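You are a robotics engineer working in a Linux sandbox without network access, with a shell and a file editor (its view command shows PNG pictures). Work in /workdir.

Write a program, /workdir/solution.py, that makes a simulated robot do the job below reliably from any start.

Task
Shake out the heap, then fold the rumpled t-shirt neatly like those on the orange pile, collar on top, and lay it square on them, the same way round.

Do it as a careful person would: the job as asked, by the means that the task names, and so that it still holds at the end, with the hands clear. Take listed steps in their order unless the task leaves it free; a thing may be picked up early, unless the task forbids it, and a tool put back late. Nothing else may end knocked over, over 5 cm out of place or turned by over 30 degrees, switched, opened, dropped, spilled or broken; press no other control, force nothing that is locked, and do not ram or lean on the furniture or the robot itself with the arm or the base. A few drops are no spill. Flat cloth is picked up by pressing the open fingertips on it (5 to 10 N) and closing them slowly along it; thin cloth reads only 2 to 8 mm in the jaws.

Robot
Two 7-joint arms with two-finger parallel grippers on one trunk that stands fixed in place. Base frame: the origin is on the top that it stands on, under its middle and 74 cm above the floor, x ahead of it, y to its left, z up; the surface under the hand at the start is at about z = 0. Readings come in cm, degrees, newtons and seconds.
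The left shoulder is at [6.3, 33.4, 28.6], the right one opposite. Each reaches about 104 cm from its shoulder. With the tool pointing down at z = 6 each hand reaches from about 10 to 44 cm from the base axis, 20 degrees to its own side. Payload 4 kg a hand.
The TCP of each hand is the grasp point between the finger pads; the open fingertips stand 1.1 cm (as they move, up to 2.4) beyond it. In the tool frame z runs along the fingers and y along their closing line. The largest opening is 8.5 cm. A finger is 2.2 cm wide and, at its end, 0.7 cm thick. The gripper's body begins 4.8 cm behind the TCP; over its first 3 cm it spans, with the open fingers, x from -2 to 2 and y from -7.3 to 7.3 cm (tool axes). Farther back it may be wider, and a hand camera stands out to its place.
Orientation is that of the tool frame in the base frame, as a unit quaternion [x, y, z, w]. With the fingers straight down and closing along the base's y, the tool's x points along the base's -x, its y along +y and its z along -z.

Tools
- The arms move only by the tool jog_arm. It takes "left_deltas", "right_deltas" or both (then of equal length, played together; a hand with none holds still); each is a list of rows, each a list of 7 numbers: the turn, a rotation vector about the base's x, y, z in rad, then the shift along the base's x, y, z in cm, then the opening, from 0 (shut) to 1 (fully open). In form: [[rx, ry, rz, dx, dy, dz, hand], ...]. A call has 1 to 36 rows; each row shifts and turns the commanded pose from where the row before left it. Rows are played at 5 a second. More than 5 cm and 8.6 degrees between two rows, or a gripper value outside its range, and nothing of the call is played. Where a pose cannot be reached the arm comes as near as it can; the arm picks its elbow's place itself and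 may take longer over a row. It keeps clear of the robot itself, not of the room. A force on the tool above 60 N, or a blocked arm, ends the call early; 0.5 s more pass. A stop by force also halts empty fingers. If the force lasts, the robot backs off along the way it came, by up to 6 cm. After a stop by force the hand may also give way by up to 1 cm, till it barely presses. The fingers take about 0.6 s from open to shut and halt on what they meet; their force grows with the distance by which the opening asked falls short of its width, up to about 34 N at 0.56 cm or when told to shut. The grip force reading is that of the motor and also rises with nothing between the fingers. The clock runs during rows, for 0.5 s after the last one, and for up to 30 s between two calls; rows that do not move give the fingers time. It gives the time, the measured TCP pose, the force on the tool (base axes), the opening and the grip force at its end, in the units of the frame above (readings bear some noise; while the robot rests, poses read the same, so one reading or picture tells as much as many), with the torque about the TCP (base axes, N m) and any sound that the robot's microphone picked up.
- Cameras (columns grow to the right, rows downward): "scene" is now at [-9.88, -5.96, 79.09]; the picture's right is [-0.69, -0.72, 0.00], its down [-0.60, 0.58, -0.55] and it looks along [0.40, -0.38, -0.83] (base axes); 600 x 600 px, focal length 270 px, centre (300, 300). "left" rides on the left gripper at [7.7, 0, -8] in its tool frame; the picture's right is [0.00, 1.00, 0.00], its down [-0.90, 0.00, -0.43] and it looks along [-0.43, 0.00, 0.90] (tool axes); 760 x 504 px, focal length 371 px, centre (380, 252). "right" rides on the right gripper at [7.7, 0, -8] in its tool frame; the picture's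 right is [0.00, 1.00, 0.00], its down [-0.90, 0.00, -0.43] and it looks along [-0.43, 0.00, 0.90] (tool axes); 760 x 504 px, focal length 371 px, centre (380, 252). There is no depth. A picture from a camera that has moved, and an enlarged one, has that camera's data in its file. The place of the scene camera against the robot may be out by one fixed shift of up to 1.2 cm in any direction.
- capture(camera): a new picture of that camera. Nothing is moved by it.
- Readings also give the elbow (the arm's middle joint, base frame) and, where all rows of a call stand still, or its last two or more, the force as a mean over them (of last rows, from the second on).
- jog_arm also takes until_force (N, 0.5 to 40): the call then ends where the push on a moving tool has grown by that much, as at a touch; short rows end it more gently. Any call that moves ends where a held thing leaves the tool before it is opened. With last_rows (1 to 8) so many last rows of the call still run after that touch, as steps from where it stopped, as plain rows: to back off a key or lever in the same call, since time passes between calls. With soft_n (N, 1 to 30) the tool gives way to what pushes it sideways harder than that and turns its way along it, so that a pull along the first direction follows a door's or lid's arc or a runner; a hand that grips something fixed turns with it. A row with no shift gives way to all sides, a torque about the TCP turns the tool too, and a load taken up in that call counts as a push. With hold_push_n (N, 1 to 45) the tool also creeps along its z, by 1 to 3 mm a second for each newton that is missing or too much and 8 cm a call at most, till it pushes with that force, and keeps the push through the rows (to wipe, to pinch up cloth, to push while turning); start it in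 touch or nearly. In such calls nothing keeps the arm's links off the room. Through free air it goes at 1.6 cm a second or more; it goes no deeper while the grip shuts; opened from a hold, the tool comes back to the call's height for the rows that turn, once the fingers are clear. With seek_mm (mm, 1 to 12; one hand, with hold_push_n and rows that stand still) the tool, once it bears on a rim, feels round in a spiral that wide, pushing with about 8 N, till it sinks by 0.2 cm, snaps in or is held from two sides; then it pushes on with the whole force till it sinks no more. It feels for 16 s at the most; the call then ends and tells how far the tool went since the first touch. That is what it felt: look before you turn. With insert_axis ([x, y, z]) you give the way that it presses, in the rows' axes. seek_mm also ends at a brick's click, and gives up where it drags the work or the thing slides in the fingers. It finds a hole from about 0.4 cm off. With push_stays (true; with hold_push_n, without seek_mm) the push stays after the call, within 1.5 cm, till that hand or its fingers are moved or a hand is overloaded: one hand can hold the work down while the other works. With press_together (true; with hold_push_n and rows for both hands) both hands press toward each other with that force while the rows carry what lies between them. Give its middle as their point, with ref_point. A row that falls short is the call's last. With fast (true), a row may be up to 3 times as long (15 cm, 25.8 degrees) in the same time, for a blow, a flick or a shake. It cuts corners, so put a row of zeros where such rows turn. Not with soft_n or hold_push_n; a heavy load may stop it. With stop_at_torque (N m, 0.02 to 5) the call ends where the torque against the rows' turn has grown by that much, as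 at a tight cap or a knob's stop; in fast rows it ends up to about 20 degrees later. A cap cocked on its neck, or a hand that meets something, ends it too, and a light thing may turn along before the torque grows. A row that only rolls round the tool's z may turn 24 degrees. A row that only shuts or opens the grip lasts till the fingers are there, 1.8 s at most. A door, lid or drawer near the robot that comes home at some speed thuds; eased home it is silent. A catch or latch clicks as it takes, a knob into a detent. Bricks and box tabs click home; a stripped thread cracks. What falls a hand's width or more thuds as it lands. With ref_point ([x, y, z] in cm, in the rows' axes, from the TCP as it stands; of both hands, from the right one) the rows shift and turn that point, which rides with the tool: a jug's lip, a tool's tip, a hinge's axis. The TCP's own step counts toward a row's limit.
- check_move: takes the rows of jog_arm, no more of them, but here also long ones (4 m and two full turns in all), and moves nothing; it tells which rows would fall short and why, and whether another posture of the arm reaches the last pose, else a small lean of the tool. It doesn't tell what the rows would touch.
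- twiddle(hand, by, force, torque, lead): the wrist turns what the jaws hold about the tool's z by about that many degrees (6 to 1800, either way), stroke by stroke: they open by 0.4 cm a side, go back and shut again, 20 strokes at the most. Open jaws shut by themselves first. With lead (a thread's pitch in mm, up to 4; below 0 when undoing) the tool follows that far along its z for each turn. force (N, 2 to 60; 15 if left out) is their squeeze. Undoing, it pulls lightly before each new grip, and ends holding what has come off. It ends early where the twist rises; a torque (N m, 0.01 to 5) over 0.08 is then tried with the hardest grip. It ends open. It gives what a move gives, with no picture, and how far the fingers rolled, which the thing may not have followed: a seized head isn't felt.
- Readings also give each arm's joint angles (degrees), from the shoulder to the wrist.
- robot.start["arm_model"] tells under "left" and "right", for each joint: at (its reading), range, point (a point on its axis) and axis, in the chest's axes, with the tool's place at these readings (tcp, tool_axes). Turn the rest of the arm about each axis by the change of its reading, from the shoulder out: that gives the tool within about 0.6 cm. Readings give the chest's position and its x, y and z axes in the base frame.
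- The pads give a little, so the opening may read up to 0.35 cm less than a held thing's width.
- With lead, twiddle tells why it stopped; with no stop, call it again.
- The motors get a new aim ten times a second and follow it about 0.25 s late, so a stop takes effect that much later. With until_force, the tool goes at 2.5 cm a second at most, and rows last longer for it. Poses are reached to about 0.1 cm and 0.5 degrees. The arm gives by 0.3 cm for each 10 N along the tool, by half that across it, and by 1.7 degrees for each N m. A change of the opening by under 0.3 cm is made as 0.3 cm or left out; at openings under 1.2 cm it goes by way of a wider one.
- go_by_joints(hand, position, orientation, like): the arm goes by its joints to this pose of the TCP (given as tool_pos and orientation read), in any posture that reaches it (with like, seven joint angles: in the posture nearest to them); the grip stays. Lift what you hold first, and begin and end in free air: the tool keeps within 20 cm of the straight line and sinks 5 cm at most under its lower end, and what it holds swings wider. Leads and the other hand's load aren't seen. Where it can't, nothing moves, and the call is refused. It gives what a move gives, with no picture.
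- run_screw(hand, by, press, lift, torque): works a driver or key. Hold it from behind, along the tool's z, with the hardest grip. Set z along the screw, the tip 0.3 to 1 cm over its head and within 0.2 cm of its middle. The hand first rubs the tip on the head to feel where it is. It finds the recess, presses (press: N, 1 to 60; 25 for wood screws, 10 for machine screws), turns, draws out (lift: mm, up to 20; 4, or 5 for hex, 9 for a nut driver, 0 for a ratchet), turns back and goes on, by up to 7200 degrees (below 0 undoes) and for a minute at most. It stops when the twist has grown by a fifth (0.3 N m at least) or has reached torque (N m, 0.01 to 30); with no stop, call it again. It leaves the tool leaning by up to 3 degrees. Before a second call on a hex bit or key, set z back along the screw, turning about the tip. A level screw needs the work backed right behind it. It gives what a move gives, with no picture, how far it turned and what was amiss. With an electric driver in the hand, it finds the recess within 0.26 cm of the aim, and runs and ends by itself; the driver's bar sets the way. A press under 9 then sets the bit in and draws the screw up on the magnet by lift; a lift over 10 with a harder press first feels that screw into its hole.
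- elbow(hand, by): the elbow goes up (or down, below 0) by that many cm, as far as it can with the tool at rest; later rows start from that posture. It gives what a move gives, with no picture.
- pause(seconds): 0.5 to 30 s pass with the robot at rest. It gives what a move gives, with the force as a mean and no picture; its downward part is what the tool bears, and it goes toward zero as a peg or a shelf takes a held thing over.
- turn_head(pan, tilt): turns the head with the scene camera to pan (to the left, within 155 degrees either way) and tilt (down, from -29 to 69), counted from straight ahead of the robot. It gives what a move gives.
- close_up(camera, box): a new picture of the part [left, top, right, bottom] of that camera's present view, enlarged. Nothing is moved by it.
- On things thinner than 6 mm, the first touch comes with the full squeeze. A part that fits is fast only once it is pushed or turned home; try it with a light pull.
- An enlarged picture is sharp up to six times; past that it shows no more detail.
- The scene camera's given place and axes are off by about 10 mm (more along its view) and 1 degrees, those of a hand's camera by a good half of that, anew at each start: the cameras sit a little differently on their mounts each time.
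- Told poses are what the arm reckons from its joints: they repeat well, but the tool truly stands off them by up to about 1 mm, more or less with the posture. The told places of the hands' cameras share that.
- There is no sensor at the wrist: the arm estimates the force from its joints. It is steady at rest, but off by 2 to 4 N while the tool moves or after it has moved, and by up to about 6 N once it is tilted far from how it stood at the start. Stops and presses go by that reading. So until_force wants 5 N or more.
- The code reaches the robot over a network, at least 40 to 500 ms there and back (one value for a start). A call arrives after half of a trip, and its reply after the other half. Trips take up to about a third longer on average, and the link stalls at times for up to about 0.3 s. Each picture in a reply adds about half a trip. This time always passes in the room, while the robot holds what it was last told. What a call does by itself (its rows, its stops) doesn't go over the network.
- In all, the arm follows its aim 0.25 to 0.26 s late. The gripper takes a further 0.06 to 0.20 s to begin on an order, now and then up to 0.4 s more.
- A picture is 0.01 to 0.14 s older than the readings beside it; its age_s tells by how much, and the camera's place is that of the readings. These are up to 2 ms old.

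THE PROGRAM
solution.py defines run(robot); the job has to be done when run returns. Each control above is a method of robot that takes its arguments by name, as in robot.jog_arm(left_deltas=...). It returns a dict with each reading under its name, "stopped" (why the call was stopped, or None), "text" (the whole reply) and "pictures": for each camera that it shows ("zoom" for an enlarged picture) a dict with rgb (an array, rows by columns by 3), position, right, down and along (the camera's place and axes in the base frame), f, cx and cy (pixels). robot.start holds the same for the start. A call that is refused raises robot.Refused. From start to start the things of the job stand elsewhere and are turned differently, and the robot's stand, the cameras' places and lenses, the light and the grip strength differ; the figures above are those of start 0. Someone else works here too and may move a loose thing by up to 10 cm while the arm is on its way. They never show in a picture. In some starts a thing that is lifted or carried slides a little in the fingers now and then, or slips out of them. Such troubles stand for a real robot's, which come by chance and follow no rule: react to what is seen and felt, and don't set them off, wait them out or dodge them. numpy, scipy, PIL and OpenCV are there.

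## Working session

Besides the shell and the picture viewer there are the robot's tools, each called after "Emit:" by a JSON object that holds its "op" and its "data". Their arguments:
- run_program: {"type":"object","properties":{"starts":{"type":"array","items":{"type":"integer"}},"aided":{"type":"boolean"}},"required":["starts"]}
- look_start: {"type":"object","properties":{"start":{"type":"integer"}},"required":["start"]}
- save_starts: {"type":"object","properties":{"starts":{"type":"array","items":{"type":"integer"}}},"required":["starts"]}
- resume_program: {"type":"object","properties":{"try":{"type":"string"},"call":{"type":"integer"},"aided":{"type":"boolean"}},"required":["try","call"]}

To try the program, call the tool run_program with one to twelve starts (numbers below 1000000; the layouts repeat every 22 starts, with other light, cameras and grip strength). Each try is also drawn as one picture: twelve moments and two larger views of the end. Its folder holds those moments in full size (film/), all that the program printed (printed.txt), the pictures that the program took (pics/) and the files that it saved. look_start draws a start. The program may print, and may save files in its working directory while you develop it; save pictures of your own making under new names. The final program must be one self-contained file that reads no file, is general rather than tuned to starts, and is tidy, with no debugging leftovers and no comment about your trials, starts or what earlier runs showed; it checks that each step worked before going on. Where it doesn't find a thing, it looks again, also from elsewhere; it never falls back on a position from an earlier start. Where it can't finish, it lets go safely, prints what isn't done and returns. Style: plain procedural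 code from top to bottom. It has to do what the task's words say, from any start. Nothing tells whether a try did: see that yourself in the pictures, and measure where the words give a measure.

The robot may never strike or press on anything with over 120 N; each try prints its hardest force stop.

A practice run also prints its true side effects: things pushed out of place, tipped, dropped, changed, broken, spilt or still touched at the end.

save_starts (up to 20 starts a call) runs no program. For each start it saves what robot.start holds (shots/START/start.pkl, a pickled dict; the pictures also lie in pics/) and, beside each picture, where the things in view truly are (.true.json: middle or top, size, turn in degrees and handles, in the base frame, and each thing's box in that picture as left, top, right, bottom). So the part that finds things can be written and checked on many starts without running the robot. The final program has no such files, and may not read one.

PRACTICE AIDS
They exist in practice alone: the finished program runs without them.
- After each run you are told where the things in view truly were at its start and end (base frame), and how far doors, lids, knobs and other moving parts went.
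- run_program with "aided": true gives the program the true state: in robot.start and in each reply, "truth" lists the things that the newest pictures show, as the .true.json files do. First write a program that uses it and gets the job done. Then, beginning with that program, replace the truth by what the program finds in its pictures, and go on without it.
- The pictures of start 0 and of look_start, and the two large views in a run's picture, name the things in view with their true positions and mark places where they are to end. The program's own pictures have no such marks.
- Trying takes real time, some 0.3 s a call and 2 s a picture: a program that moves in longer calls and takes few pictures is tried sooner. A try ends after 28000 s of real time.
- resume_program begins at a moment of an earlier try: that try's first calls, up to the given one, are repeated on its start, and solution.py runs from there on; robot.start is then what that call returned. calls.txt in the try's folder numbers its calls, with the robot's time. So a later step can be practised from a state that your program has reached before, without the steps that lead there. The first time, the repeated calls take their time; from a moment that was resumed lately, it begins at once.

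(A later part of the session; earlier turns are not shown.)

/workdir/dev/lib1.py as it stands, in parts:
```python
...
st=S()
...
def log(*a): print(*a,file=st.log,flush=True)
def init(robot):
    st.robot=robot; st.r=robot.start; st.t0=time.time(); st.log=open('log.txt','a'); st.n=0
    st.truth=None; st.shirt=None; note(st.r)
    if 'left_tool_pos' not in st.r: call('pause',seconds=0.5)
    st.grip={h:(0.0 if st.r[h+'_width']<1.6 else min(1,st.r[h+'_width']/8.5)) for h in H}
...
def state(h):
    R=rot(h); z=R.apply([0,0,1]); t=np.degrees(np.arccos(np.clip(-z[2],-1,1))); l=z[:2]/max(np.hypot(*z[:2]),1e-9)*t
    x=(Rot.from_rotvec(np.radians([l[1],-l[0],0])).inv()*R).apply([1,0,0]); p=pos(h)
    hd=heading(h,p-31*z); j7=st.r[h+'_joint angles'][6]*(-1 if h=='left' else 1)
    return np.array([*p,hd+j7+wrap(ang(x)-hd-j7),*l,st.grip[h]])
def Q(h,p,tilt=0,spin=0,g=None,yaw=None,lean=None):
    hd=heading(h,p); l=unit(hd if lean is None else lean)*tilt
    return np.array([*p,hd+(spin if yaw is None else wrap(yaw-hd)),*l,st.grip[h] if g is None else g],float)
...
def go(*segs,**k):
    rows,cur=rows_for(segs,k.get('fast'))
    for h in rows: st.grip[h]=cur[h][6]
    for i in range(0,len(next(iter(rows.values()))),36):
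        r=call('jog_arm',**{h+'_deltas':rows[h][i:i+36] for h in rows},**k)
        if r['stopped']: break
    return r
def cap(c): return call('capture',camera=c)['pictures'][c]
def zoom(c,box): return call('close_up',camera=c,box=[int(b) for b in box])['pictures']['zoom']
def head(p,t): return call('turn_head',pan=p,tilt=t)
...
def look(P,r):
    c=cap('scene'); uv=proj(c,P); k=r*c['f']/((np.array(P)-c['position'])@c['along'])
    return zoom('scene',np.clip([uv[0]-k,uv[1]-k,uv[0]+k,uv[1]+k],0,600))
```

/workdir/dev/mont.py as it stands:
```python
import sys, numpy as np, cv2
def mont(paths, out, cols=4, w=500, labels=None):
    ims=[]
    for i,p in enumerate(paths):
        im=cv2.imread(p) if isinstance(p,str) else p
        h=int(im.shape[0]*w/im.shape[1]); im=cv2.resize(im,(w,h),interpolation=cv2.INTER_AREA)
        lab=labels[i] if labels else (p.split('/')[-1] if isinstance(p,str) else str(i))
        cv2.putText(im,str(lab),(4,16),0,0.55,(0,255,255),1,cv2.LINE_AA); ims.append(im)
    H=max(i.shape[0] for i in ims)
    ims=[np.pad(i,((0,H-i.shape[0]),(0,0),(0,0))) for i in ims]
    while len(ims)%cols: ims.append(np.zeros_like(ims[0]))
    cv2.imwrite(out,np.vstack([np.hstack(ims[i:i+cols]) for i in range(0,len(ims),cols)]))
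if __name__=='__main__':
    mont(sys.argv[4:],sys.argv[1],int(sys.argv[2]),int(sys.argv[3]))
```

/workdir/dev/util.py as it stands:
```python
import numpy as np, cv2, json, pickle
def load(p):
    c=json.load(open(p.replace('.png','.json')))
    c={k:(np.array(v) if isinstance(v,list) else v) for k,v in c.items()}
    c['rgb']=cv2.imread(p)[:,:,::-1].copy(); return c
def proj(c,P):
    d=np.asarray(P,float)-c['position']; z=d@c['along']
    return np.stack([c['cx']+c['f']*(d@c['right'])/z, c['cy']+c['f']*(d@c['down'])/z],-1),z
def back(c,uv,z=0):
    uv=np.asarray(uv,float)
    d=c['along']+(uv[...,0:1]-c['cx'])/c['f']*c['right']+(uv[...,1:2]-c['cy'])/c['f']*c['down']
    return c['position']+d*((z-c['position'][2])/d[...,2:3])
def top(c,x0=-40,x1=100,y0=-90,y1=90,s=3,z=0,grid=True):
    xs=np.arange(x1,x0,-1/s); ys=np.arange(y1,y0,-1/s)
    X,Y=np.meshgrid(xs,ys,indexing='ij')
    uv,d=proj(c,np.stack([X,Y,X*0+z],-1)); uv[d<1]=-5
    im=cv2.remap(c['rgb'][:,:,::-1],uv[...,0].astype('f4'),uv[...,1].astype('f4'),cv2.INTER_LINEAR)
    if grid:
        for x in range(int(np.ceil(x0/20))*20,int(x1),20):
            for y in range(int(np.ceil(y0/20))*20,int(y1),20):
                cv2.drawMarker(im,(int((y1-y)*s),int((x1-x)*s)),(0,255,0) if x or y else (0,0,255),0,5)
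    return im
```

View /workdir/view/a.png

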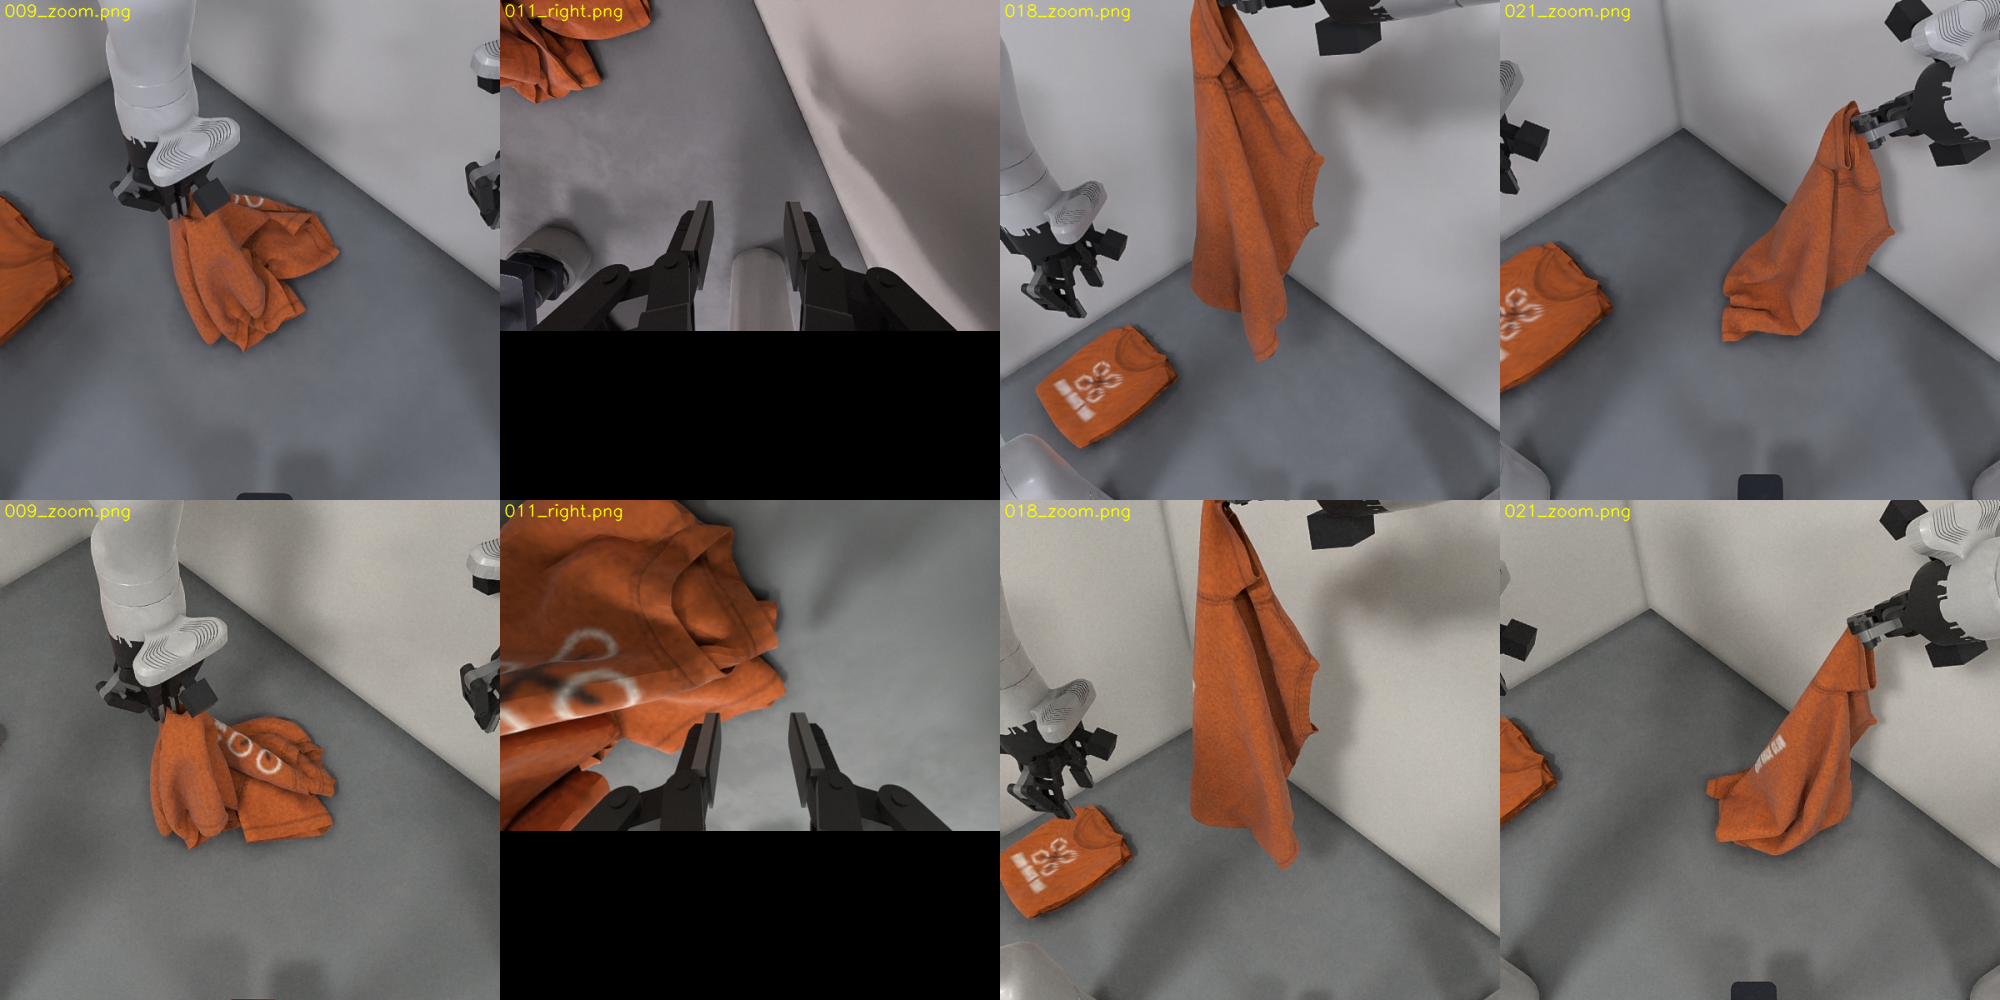

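```bash
cd /workdir; grep -v own runs/006_start1/log.txt | sed -n 8,13p | cut -c1-330; cat > dev/t_room.py <<'E'
import sys; sys.path.insert(0,'dev')
from util import *; from mont import mont
import time
def unit(a): return np.array([np.cos(np.radians(a)),np.sin(np.radians(a))])
def edge_votes(pic):
    g=np.arange(-110,110,0.5); X,Y=np.meshgrid(g,g)
    uv,d=proj(pic,np.stack([X,Y,0*X],-1)); h,w=pic['rgb'].shape[:2]
    ok=(d>5)&(uv[...,0]>2)&(uv[...,0]<w-3)&(uv[...,1]>2)&(uv[...,1]<h-3)
    L=np.log(cv2.GaussianBlur(pic['rgb'].astype('f4').max(2),(0,0),0.8)+5)
    T=cv2.GaussianBlur(cv2.remap(L,uv[...,0].astype('f4'),uv[...,1].astype('f4'),cv2.INTER_LINEAR),(0,0),1.0)
    ok=cv2.erode(ok.astype('u1'),np.ones((9,9)))>0
    gy,gx=np.gradient(T,0.5); m=np.hypot(gx,gy); k=ok&(m>0.02)
    return np.c_[X[k],Y[k],np.degrees(np.arctan2(gy[k],gx[k])),np.minimum(m[k],0.2)]
def profile(V,a,both=False):
    da=(V[:,2]-a+180)%360-180
    k=np.abs(da)<8
    if both: k|=np.abs(da)>172
    return V[k]
def room(pics):
    V=np.vstack([edge_votes(p) for p in pics]); best=None
    bins=np.arange(10,110,0.5)
    def line(a):
        v=profile(V,a); h=np.histogram(v[:,:2]@unit(a),bins,weights=v[:,3])[0]; h=np.convolve(h,[1,2,3,2,1],'same')
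        return h.max(),bins[h.argmax()]+.25
    A=np.arange(0,360,1.0); R=np.array([line(a) for a in A])
    sc=np.sqrt(R[:,0]*np.roll(R[:,0],-90)); i=sc.argmax()
    a=A[i]; db,de=R[i,1],R[(i+90)%360,1]
    v=profile(V,a,True); v=v[v[:,:2]@unit(a+90)<de]
    b2=np.arange(45,100,.5); h=np.convolve(np.histogram(db-v[:,:2]@unit(a),b2,weights=v[:,3])[0],[1,2,3,2,1],'same')
    return a,db,de,b2[h.argmax()]+.25,R[i,0],R[(i+90)%360,0],h.max()
if __name__=='__main__':
  for i in range(24):
    s=pickle.load(open(f'shots/{i}/start.pkl','rb')); t=time.time()
    print(i,np.round(room([s['pictures']['scene']]),1),np.round(room(list(s['pictures'].values())),1),round(time.time()-t,1))
E
python3 dev/t_room.py
```

```text
corner 2 [37.8 -9.2  0.2]
[8 jog_arm t=23.7 wall=10/128] L[34.9  9.9 18. ] w0.36 F[-1.2, -1.5, -2.0] R[ 30.9 -23.1  23.2] w3.77 F[-1.3, 0.7, 0.6] stopped in row 2 (right hand): the force on the tool passed its limit at 60 N (the readings are from after the stop); the commanded pose is now the measured one ['stops so far: 1, the hardest at 60 N', 'stopped
[9 capture {'camera': 'right'}]
[10 jog_arm t=26.2 wall=18/149] L[34.9  9.9 18. ] w0.36 F[-1.1, -1.4, -2.0] R[37.7 -7.6  2.5] w3.51 F[-2.0, 0.6, 9.6]  ['stops so far: 1, the hardest at 60 N']
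[11 jog_arm t=27.9 wall=15/164] L[34.9  9.9 18. ] w0.36 F[-1.1, -1.4, -2.1] R[37.7 -7.4  2.6] w0.76 F[-1.5, 3.5, 16.7]  ['stops so far: 1, the hardest at 60 N']
[12 jog_arm t=33.1 wall=52/215] L[30. 30. 35.] w5.12 F[-1.4, -2.0, -0.7] R[34.7  4.6 69.3] w0.28 F[-4.6, 0.5, 0.1]  ['stops so far: 1, the hardest at 60 N']
0 [225.   30.2  82.2  70.2 180.4 151.  234.9] [225.   30.2  84.2  69.8 212.7 272.7 405.1] 0.9
1 [315.   47.8  70.2  71.2 253.6 163.6  61.2] [315.   47.8  70.2  71.2 264.  367.4  61.2] 1.1
2 [315.   44.8  77.2  70.2 269.1 187.1  83. ] [315.   44.8  79.8  70.2 517.8 246.9  83. ] 1.0
3 [315.   45.2  70.8  72.2 287.4 188.6  93.4] [315.   45.8  70.2  72.8 620.4 421.3  93.4] 1.1
4 [359.   51.2  78.2  71.2 293.1 108.9 125.1] [358.   50.2  77.8  71.2 551.5 148.9 109.1] 0.9
5 [315.   47.2  80.8  65.2 301.7 159.6  54.1] [315.   46.8  80.8  64.8 537.3 411.   72.2] 1.1
6 [314.   42.8  78.2  82.8 255.5 156.4  37.7] [316.   46.8  79.2  74.2 305.4 272.2  31.1] 1.1
7 [315.   41.8  80.8  71.2 245.9 195.5 100. ] [315.   41.2  80.2  70.8 500.4 408.1 100. ] 1.2
8 [225.   31.2  41.2  71.8 176.4 130.2 164.9] [226.   31.2  83.8  70.8 197.9 332.2 408.6] 1.0
9 [315.   42.8  39.2  68.8 294.7 163.9  49. ] [315.   42.8  79.8  68.8 307.7 240.   49.4] 1.0
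10 [315.   43.8  77.2  70.2 181.2 194.6  52.6] [315.   44.8  77.2  71.2 335.1 237.1  57. ] 1.1
11 [  0.   50.2  78.8  70.8 328.4 126.4 146.5] [  1.   50.2  78.8  70.2 760.3 148.8 134.9] 1.0
12 [314.   45.2  69.8  70.8 247.  181.4  78.3] [315.   45.8  70.2  70.8 492.2 388.3  76.8] 1.0
13 [315.   44.8  39.2  69.8 309.7 171.9  43.4] [315.   44.8  79.8  69.8 565.2 198.8  43.9] 1.1
14 [226.   30.2  84.2  69.8 190.  127.  191.5] [225.   30.2  84.2  70.8 226.  334.2 331.1] 0.9
15 [315.   43.2  78.2  69.2 250.  137.9  51.1] [314.   44.2  78.8  70.8 466.  297.5  53. ] 1.1
16 [315.   43.8  39.8  68.8 250.2 152.   43.3] [315.   44.8  79.8  69.8 456.9 268.8  52.2] 0.7
17 [314.   45.2  76.2  70.2 340.3 175.4  56.7] [315.   45.2  75.2  69.8 576.4 342.3  60.5] 1.2
18 [224.   29.2  43.2  70.8 257.8 171.1 154.6] [224.   29.2  84.2  70.2 261.  241.4 318.7] 0.9
19 [315.   45.2  40.2  69.8 257.7 134.6  48.2] [315.   45.2  79.8  70.2 521.7 304.6  52.6] 1.0
20 [317.   48.2  76.8  72.8 300.7 160.3  42.2] [317.   47.8  80.2  61.2 458.3 199.8  64. ] 0.8
21 [315.   45.2  79.2  69.8 284.5 155.4  61.3] [316.   45.8  79.2  69.8 552.5 413.2  62.1] 0.9
22 [224.   30.2  40.8  69.2 221.5 150.8 165.1] [225.   30.2  85.8  69.8 244.4 242.6 260.5] 1.0
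23 [315.   46.8  73.2  71.2 249.9 170.   55.4] [316.   45.8  69.8  70.2 322.  224.   55.7] 1.2
```

```bash
cd /workdir; cat > dev/kin.py <<'E'
import numpy as np
from scipy.spatial.transform import Rotation as Rot
SHOULDER={'left':np.array([6.,33.,28.6]),'right':np.array([6.,-33.,28.6])}
def axes(q):
    q=np.atleast_2d(q); z=0*q[:,0]
    return (Rot.from_rotvec(np.radians(np.c_[q[:,5],-q[:,4],z]))*Rot.from_rotvec(np.radians(np.c_[z,z,q[:,3]]))*Rot.from_quat([1,0,0,0])).as_matrix()
def norm(v): return v/np.maximum(np.linalg.norm(v,axis=-1,keepdims=True),1e-9)
def posture(h,q):
    q=np.atleast_2d(q); R=axes(q); S=SHOULDER[h]; W=q[:,:3]-31*R[:,:,2]
    d=np.linalg.norm(W-S,axis=1); u=norm(W-S); n=norm([0,0,1]-u[:,2:]*u)
    c=np.clip((42.1**2+d**2-31.4**2)/(2*42.1*d),-1,1)[:,None]; E=S+42.1*(c*u+np.sqrt(1-c*c)*n)
    f=norm(W-E); j6=np.degrees(np.arccos(np.clip((f*R[:,:,2]).sum(1),-1,1)))
    a6=norm(np.cross(f,R[:,:,2])); j7=np.degrees(np.arctan2((a6*R[:,:,0]).sum(1),-(a6*R[:,:,1]).sum(1)))
    return E,W,R,d,j6,j7
E
cat > solution.py <<'E'
import sys; sys.path.insert(0,'/workdir/dev')
from lib1 import *
import kin
def rep():
    for h in H:
        E,W,R,d,j6,j7=kin.posture(h,state(h))
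        log('   ##',h,state(h),'j',st.r[h+'_joint angles'],'E',st.r[h+'_elbow'],'model',E[0],d,j6,j7)
def run(robot):
    init(robot); rep()
    head(0,55)
    go({'left':Q('left',[38,22,30],spin=-100),'right':Q('right',[25,-10,30],spin=120)}); rep(); cap('left'); cap('right');cap('scene')
    go({'left':Q('left',[40,25,32],spin=0,tilt=20),'right':Q('right',[25,-5,30],spin=60,tilt=20)}); rep(); cap('left'); cap('right')
    go({'left':Q('left',[45,25,35],spin=80,tilt=10),'right':Q('right',[22,-8,25],spin=90,tilt=0)}); rep(); cap('left'); cap('right')
    go({'left':Q('left',[30,25,70],spin=0,tilt=70),'right':Q('right',[25,-5,65],spin=60,tilt=60)}); rep(); cap('scene')
    go({'left':Q('left',[30,25,30],spin=0,tilt=0),'right':Q('right',[18,-5,8],spin=90,tilt=0)}); rep(); cap('scene')
    go({'left':Q('left',[45,25,30],spin=0,tilt=-30),'right':Q('right',[14,12,8],spin=90,tilt=0)}); rep(); cap('left')
    go({'left':Q('left',[20,12,12],spin=0,tilt=0),'right':Q('right',[40,-5,8],spin=90,tilt=0)}); rep()
    go({'left':Q('left',[15,0,8],spin=0,tilt=0),'right':Q('right',[40,-5,8],spin=90,tilt=0)}); rep()
    go({'left':Q('left',[15,-15,8],spin=0,tilt=0),'right':Q('right',[40,-5,8],spin=90,tilt=0)}); rep();cap('scene')
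    go({'left':Q('left',[25,10,20],spin=0,tilt=0),'right':Q('right',[40,-5,20],spin=90,tilt=0)}); rep()
    go({'left':Q('left',[25,35,12],spin=0,tilt=0),'right':Q('right',[55,25,20],spin=90,tilt=25)}); rep();cap('scene')
    look([0,0,15],25)
E
```

```text
(no output)
```

Emit:
{"op": "run_program", "data": {"starts": [5]}}

```text
start 5: the program ran to its end; ended at 53 s after 28 calls; force stops 0; side effects: none; picture: runs/007_start5/film.png
truly, at the start (base frame, cm): orange club t-shirt middle [56.9, 15.3, 3.5], its own corners (two of the hem, then the upper outer ends) [[52.3, 21.9, 0.2], [58.4, 17.0, 0.1], [50.0, 8.0, 0.1], [59.0, 24.5, 0.3]], the middle of its top edge [58.3, 4.7, 0.2], 17% lying open; folded orange t-shirt middle [39.1, 48.3, 3.1], turned -134.0 degrees; folded orange t-shirt middle [40.0, 48.0, 1.0], turned -137.0 degrees
truly, at the end (base frame, cm): orange club t-shirt middle [56.9, 15.3, 3.5], its own corners (two of the hem, then the upper outer ends) [[52.3, 21.9, 0.2], [58.4, 17.0, 0.1], [50.0, 8.0, 0.1], [59.0, 24.5, 0.3]], the middle of its top edge [58.3, 4.7, 0.2], 17% lying open; folded orange t-shirt middle [39.1, 48.3, 3.1], turned -134.0 degrees; folded orange t-shirt middle [40.0, 48.0, 1.0], turned -137.0 degrees
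```

```bash
cd /workdir; grep -E "##|jog" runs/007_start5/log.txt | sed -e 's/L\[.*F\[[^]]*\]//' | cut -c1-260;  python3 dev/mont.py view/a.png 4 500 $(ls runs/007_start5/pics/*.png | grep -v -e 000_ )
```

```text
   ## left [ 44.4  40.2  31.6 180.    0.    0.    1. ] j [21.2, 12.9, 40.7, 92.8, -8.6, 77.5, -159.4] E [15.4, 30.1, 69.51] model [14.3 34.6 69.8] [51.8] [76.7] [169.3]
   ## right [ 37.6  -0.6  37.3 180.    0.    0.    1. ] j [46.0, 19.2, 0.8, 70.9, -0.3, 89.9, 134.6] E [16.0, -23.39, 68.28] model [ 15.7 -23.1  68.3] [60.3] [90.] [134.3]
[2 jog_arm t=9.2 wall=7/8]   
[3 jog_arm t=10.4 wall=2/9]   
   ## left [  37.9   22.    30.1 -118.9   -0.     0.3    1. ] j [16.9, 5.3, -2.2, 102.3, 0.4, 72.6, 99.7] E [9.81, 32.41, 70.49] model [ 9.6 31.7 70.5] [46.8] [72.6] [-99.6]
   ## right [ 25.1 -10.1  30.1 170.7   0.1  -0.1   1. ] j [47.8, 0.0, -2.3, 107.9, 0.1, 72.1, 120.6] E [6.42, -33.39, 70.72] model [  6.  -33.   70.7] [44.1] [72.1] [120.3]
[7 jog_arm t=14.9 wall=3/16]   
   ## left [ 40.   25.   32.1 -13.1  19.7  -4.5   1. ] j [10.6, -8.0, -2.0, 114.8, -0.5, 53.1, 0.7] E [0.3, 34.59, 70.18] model [ 0.3 34.4 70.3] [40.6] [53.] [0.4]
   ## right [ 24.9  -5.   30.1 115.7  11.1  16.6   1. ] j [45.0, -8.4, -8.8, 118.7, -2.7, 49.7, 63.2] E [1.9, -37.8, 70.2] model [  2.5 -38.1  70.2] [38.5] [49.6] [60.1]
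[10 jog_arm t=18.4 wall=3/20]   
   ## left [45.1 25.  34.9 68.1  9.8 -2.1  1. ] j [8.1, 4.8, -3.6, 94.5, 0.3, 70.6, -79.9] E [9.51, 32.98, 70.51] model [ 9.4 32.3 70.6] [50.5] [70.6] [79.7]
   ## right [ 22.   -8.   24.9 147.5   0.1   0.1   1. ] j [47.8, 2.7, -9.9, 115.2, 0.6, 61.9, 89.5] E [7.67, -32.0, 70.62] model [  7.  -31.4  70.7] [40.3] [61.9] [90.]
[13 jog_arm t=22.6 wall=3/26]   
   ## left [ 30.   24.9  70.  341.4  66.6 -21.9   1. ] j [28.3, -41.2, -1.3, 90.9, 11.5, 61.1, -9.9] E [-18.1, 46.6, 60.2] model [27.9 26.9 64. ] [52.1] [167.8] [10.]
   ## right [ 25.1  -5.   65.  115.6  33.9  49.7   1. ] j [43.7, -29.3, -2.5, 90.5, -10.7, 59.3, 69.3] E [-8.49, -47.6, 65.29] model [ -5.6 -50.   65.3] [52.3] [58.5] [59.8]
[15 jog_arm t=30.4 wall=8/35]   ['left hand out of reach, approached as far as the arm can: row 34 (row 34: joint 6, 7 at its end (1 is at the shoulder); short by 0.7 cm and 7.0 degrees)']
[16 jog_arm t=31.3 wall=1/37]   ['left hand out of reach, approached as far as the arm can: row 1 (row 1: joint 6, 7 at its end (1 is at the shoulder); short by 0.8 cm and 8.0 degrees)']
   ## left [  29.9   24.9   41.  -277.9   18.7   -6.4    1. ] j [139.7, -51.1, 25.1, 108.7, 44.2, 117.3, 175.6] E [31.21, 53.59, 55.2] model [-9.7 38.3 67.3] [44.1] [75.4] [100.6]
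   ## right [ 19.7  -5.1  21.6 147.1   7.8  11.8   1. ] j [50.2, -1.5, -15.1, 128.8, 2.8, 38.7, 79.8] E [5.61, -34.41, 70.59] model [  5.4 -34.2  70.7] [33.] [38.7] [78.4]
[18 jog_arm t=39.4 wall=7/45]   
   ## left [ 44.8  24.9  30.1 -11.3 -29.3   6.    1. ] j [168.7, -40.1, 137.8, 67.0, 17.6, 110.8, -17.0] E [32.59, 36.6, 61.0] model [29.8 28.  63. ] [62.] [108.9] [0.5]
   ## right [ 14.   12.    8.  169.9   0.2   0.1   1. ] j [66.4, 38.3, -20.3, 101.8, 18.6, 43.1, 73.5] E [16.9, -9.51, 61.71] model [10.3 -8.5 62.6] [46.8] [41.2] [89.6]
[20 jog_arm t=42.8 wall=3/51]   
   ## left [ 19.9  12.   12.1 -56.6   0.2  -0.1   1. ] j [175.6, -30.8, 101.9, 138.2, 45.7, 44.6, -51.2] E [26.98, 33.3, 65.11] model [10.7 25.8 69.8] [29.] [31.4] [0.3]
   ## right [ 40.   -5.1   8.  129.2  -0.3  -0.1   1. ] j [30.5, 35.8, -12.6, 105.1, 11.2, 40.6, 79.8] E [27.4, -21.0, 62.79] model [ 24.7 -17.7  63.1] [45.4] [40.] [90.]
[21 jog_arm t=44.4 wall=1/52]   ['left hand out of reach, approached as far as the arm can: row 1 (row 1: joint 1 at its end (1 is at the shoulder); short by 4.1 cm and 6.0 degrees)']
   ## left [ 19.8  11.6  12.  -57.1   0.1  -0.2   1. ] j [175.5, -40.6, 93.0, 137.8, 53.4, 54.1, -62.8] E [32.89, 33.89, 61.01] model [10.8 25.6 69.8] [29.1] [31.3] [0.1]
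   ## right [ 40.   -5.    8.  129.3  -0.2  -0.1   1. ] j [30.6, 35.8, -12.6, 105.1, 11.2, 40.5, 79.7] E [27.4, -21.0, 62.79] model [ 24.6 -17.7  63.1] [45.3] [39.8] [90.]
[22 jog_arm t=45.3 wall=1/53]   ['left hand out of reach, approached as far as the arm can: row 1 (row 1: joint 1 at its end (1 is at the shoulder); short by 4.6 cm and 4.0 degrees)']
   ## left [ 19.8  11.6  12.  -57.1   0.1  -0.2   1. ] j [175.5, -40.6, 93.0, 137.8, 53.4, 54.1, -62.8] E [32.89, 33.89, 61.01] model [10.8 25.6 69.8] [29.1] [31.3] [0.1]
   ## right [ 40.   -5.    8.  129.3  -0.2  -0.1   1. ] j [30.6, 35.8, -12.6, 105.1, 11.2, 40.5, 79.7] E [27.4, -21.0, 62.79] model [ 24.6 -17.7  63.2] [45.3] [39.8] [90.]
[24 jog_arm t=46.9 wall=1/56]   
   ## left [ 25.   10.   20.  -50.3  -0.3  -0.5   1. ] j [164.0, -39.4, 82.4, 122.9, 42.0, 69.2, -51.0] E [31.51, 39.2, 61.5] model [ 9.3 29.1 70.4] [37.2] [51.6] [-1.]
   ## right [ 40.   -5.   20.1 129.7   0.5   0.4   1. ] j [28.8, 24.5, -14.7, 96.9, 6.9, 58.9, 83.9] E [21.39, -25.12, 66.88] model [ 19.  -22.3  67.2] [49.2] [58.5] [90.3]
[25 jog_arm t=51.6 wall=4/60]   ['left hand out of reach, approached as far as the arm can: row 8 (row 8: joint 3, 4 at its end (1 is at the shoulder); short by 1.2 cm and 2.0 degrees)']
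   ## left [25.2 34.  12.5  3.8 -0.6  0.3  1. ] j [165.4, -4.5, 174.8, 145.0, 1.6, 30.9, 4.2] E [9.59, 32.12, 70.5] model [ 9.6 33.2 70.5] [24.6] [31.1] [1.9]
   ## right [ 55.   25.   20.  139.8  15.6  18.8   1. ] j [43.9, 51.6, -14.7, 52.2, 14.7, 53.1, 82.7] E [30.01, -10.61, 54.92] model [27.  -8.2 55.3] [66.1] [52.5] [90.2]
```

View /workdir/view/a.png

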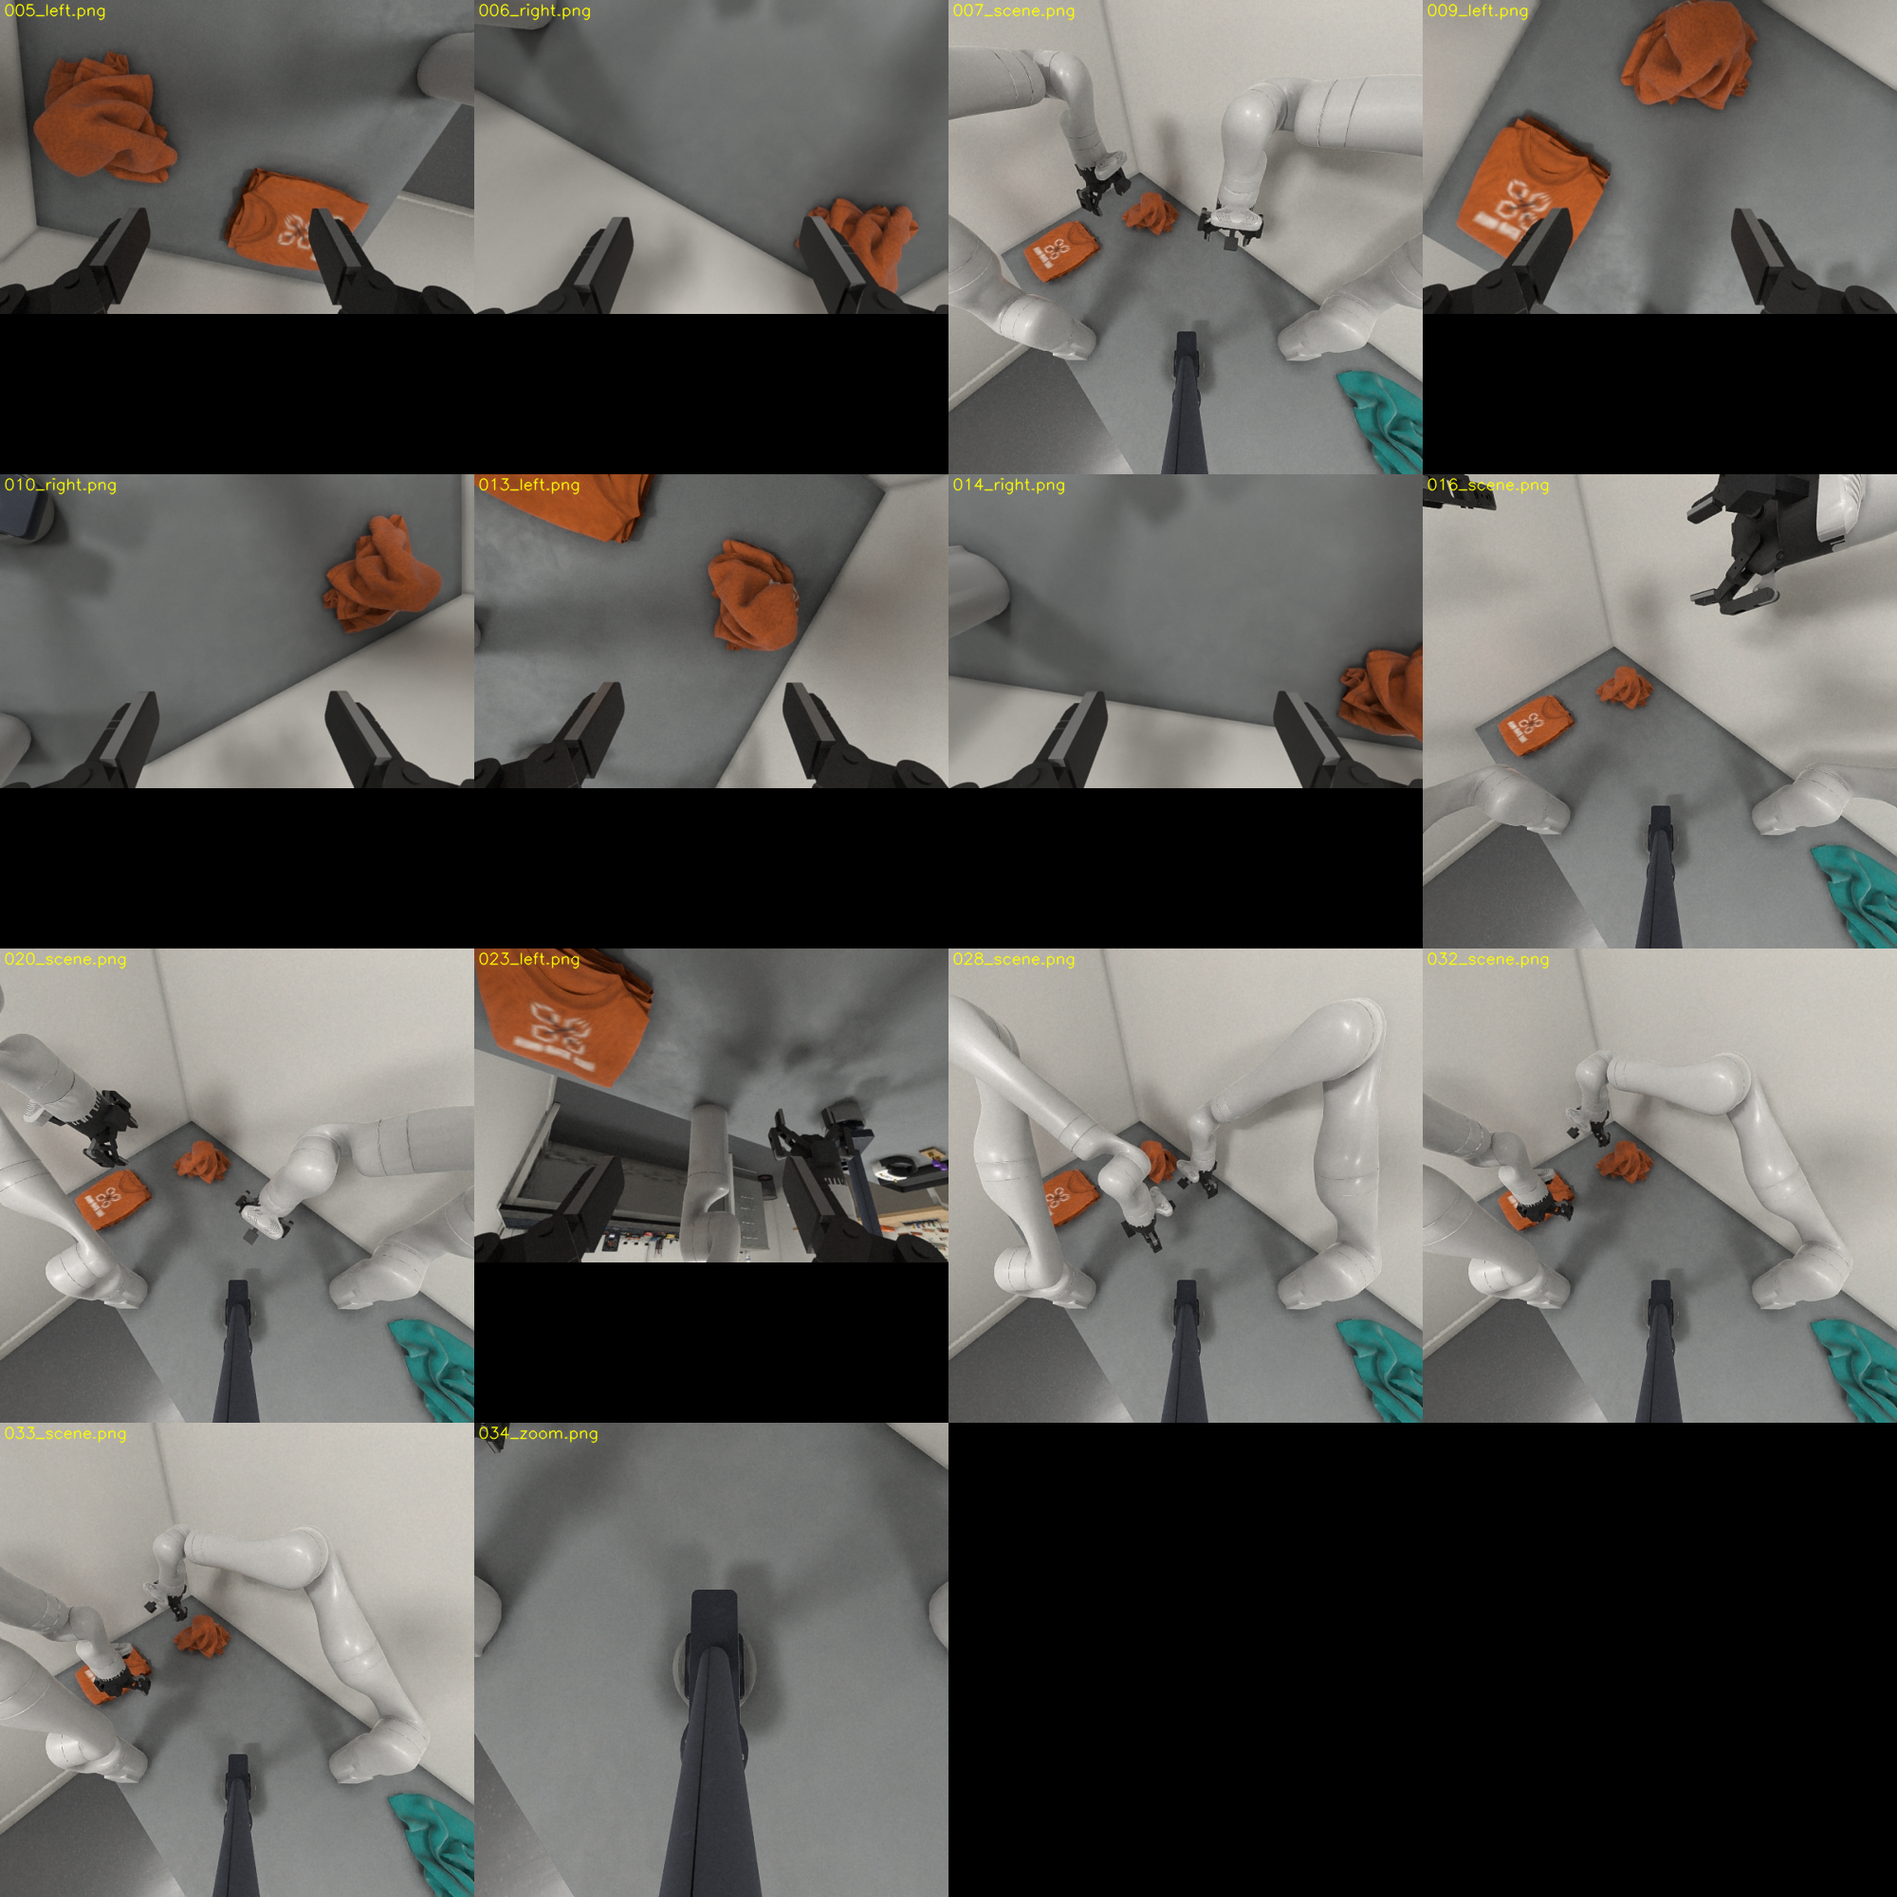

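```bash
cd /workdir; cat > dev/layouts.py <<'E'
import json,numpy as np,pickle,sys
sys.path.insert(0,'/workdir/dev')
ROOM={0:(225,30.2,84.2),1:(315,47.8,70.2),2:(315,44.8,79.8),3:(315,45.8,70.2),4:(0,50.2,78),5:(315,46.8,80.8),6:(315,45,79.2),7:(315,41.2,80.2),8:(225,30.5,84),9:(315,42.8,79.8),10:(315,44.8,77.2),11:(0,50.2,78.8),12:(315,45.8,70.2),13:(315,44.8,79.8),14:(225,30.2,84.2),15:(315,44.2,78.8),16:(315,44.8,79.8),17:(315,45.2,75.2),18:(225,30,84.2),19:(315,45.2,79.8),20:(315,45,80.2),21:(315,45.2,79.2)}
PILE={}
for i in range(22):
    for c in('scene','left','right'):
        for t in json.load(open(f'/workdir/shots/{i}/pics/000_{c}.true.json'))['things']:
            if 'folded' in t['name'] and t['centre'][2]>2: PILE[i]=(*t['centre'][:2],t['yaw']+90)
PILE.setdefault(4,(0,60,-12)); PILE.setdefault(11,(-1,63,0))
E
cat > dev/t_fit.py <<'E'
from layouts import *
import cv2
from mont import mont
def unit(a): return np.array([np.cos(np.radians(a)),np.sin(np.radians(a))])
half=np.array([[16.5,0],[16.5,29],[20,27],[25,37.5],[16,43.5],[7,46]]); T=np.vstack([half,half[::-1]*[-1,1]])-[0,23]
pts=np.vstack([np.linspace(T[i],T[(i+1)%len(T)],8) for i in range(len(T))]+[[[0,0]]])
ims=[]
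for i in range(22):
    a,db,de=ROOM[i]; px,py,pa=PILE[i]
    def clear(P):
        b=db-P@unit(a); e=de-P@unit(a+90); d=P-[px,py]
        pd=np.linalg.norm(np.maximum(np.stack([abs(d@unit(pa))-13,abs(d@unit(pa+90))-11.2],-1),0),axis=-1)
        return np.minimum.reduce([b-2,e-2,70-b,pd,np.linalg.norm(P,axis=-1)-6,118-e])
    G=np.stack(np.meshgrid(np.arange(0,60.),np.arange(-30,40.)),-1).reshape(-1,2); res=[]
    for ph in range(0,360,10):
        P=G[:,None]+pts[:,:1]*unit(ph-90)+pts[:,1:]*unit(ph); c=clear(P).min(1); k=c.argmax(); res.append((c[k],ph,*G[k]))
    res=np.array(res); print(i,' '.join('%2d'%min(9,r) if r>0.01 else ' .' for r in res[:,0]),np.round(res[res[:,0].argmax()],1))
    im=np.zeros((330,330,3),'u1'); f=lambda P:np.int32(np.stack([165-2*P[...,1],220-2*P[...,0]],-1))
    X,Y=np.meshgrid((220-np.arange(330))/2,(165-np.arange(330))/2,indexing='ij'); im[clear(np.stack([X,Y],-1))>0]=120
    for r,col in zip(res[np.argsort(-res[:,0])][:1],[(0,128,255)]): cv2.polylines(im,[f(r[2:]+T[:,:1]*unit(r[1]-90)+T[:,1:]*unit(r[1]))],1,col,2)
    for s in(33,-33): cv2.circle(im,tuple(f(np.array([6,s]))),9,(255,255,255),-1)
    ims.append(im)
print('  ',' '.join('%2d'%(p//10) for p in range(0,360,10)))
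mont(ims,'view/a.png',8,220,list(range(22)))
E
python3 dev/t_fit.py
```

```text
0  5  5  5  5  5  5  4  4  3  2  3  4  5  6  5  6  5  5  5  5  5  5  5  4  4  3  2  2  3  3  4  5  5  5  5  5 [  6.1 130.   11.   -5. ]
1  5  5  5  5  4  3  4  4  4  5  5  5  6  6  6  6  5  5  5  4  4  4  4  4  5  5  5  5  5  5  5  5  5  5  5  5 [  6.1 130.   11.   -5. ]
2  5  5  5  5  5  4  4  4  4  4  5  5  6  6  6  6  6  5  5  5  5  5  5  5  5  5  4  4  5  5  5  5  5  5  5  5 [  6.1 130.   11.   -5. ]
3  5  5  5  5  5  4  5  5  5  5  5  5  6  6  6  6  6  5  5  5  5  5  5  5  5  5  5  5  5  5  5  5  5  5  5  5 [  6.1 130.   11.   -5. ]
4  5  5  5  4  4  4  4  5  4  3  3  3  3  4  5  6  6  5  6  5  6  6  5  4  3  3  3  3  4  5  4  4  4  4  5  5 [  6. 150.  12.  -1.]
5  5  5  5  5  5  4  3  3  4  5  5  5  6  6  6  6  5  5  5  5  5  4  4  4  5  4  5  5  5  5  5  5  5  5  5  5 [  6.1 130.   11.   -5. ]
6  5  5  5  5  5  4  4  4  5  5  5  5  6  6  6  6  6  5  5  5  5  5  5  5  5  5  5  5  5  5  5  5  5  5  5  5 [  6.1 130.   11.   -5. ]
7  5  5  5  5  5  5  4  4  3  3  3  4  4  5  5  4  5  5  5  5  5  6  5  6  5  5  3  3  3  4  4  5  5  5  5  5 [  6.1 230.   11.    5. ]
8  5  5  5  5  5  5  4  4  3  2  3  5  5  6  5  6  5  5  4  5  5  5  5  4  4  3  2  2  3  3  4  5  5  5  5  5 [  6.1 130.   11.   -5. ]
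9  5  5  5  5  5  5  4  4  4  4  4  5  5  5  5  5  5  5  5  5  6  6  5  6  5  4  4  4  4  4  5  5  5  5  5  5 [  6.1 230.   11.    5. ]
10  5  5  5  5  5  4  5  5  5  5  5  5  6  6  6  6  6  5  5  5  5  5  5  5  5  5  5  5  5  5  5  5  5  5  5  5 [  6.1 130.   11.   -5. ]
11  6  5  5  4  4  4  4  5  4  3  3  4  4  4  5  6  6  5  6  5  6  6  5  4  3  3  3  3  4  5  4  4  4  4  5  5 [ 6.3  0.  14.  29. ]
12  5  5  5  5  5  4  5  5  5  5  5  5  6  6  6  6  6  5  5  5  5  5  5  5  5  5  5  5  5  5  5  5  5  5  5  5 [  6.1 130.   11.   -5. ]
13  5  5  5  5  5  4  4  4  4  4  5  5  6  6  6  6  6  5  5  5  5  5  5  5  5  5  4  4  5  5  5  5  5  5  5  5 [  6.1 130.   11.   -5. ]
14  5  5  5  5  5  5  4  4  3  2  3  4  5  6  5  6  5  5  5  5  5  5  5  4  4  3  2  2  3  3  4  5  5  5  5  5 [  6.1 130.   11.   -5. ]
15  5  5  5  5  5  4  4  5  5  4  5  5  6  6  6  6  6  5  5  5  6  5  5  6  5  5  5  4  5  5  5  5  5  5  5  5 [  6.1 130.   11.   -5. ]
16  5  5  5  5  5  4  4  4  4  4  5  5  6  6  6  6  6  5  5  5  5  5  5  5  5  5  4  4  5  5  5  5  5  5  5  5 [  6.1 130.   11.   -5. ]
17  5  5  5  5  5  4  5  5  5  5  5  5  6  6  6  6  6  5  5  5  4  4  5  4  5  5  5  5  5  5  5  5  5  5  5  5 [  6.1 130.   11.   -5. ]
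18  5  5  5  5  5  5  4  4  3  2  3  3  4  5  5  6  6  5  4  5  5  5  5  5  4  3  2  2  3  3  4  5  5  5  5  5 [  6. 150.  12.  -1.]
19  4  4  5  5  4  4  4  4  4  4  5  5  6  6  6  6  6  5  5  4  4  4  4  4  5  5  5  4  5  5  5  5  5  5  5  5 [  6.1 130.   11.   -5. ]
20  5  5  5  5  5  4  4  4  4  4  4  5  6  6  6  6  6  5  5  5  5  5  5  5  5  5  5  4  5  5  5  5  5  5  5  5 [  6.1 130.   11.   -5. ]
21  5  5  5  5  5  4  4  4  5  5  5  5  6  6  6  6  6  5  5  5  4  5  5  4  5  5  5  5  5  5  5  5  5  5  5  5 [  6.1 130.   11.   -5. ]
    0  1  2  3  4  5  6  7  8  9 10 11 12 13 14 15 16 17 18 19 20 21 22 23 24 25 26 27 28 29 30 31 32 33 34 35
```

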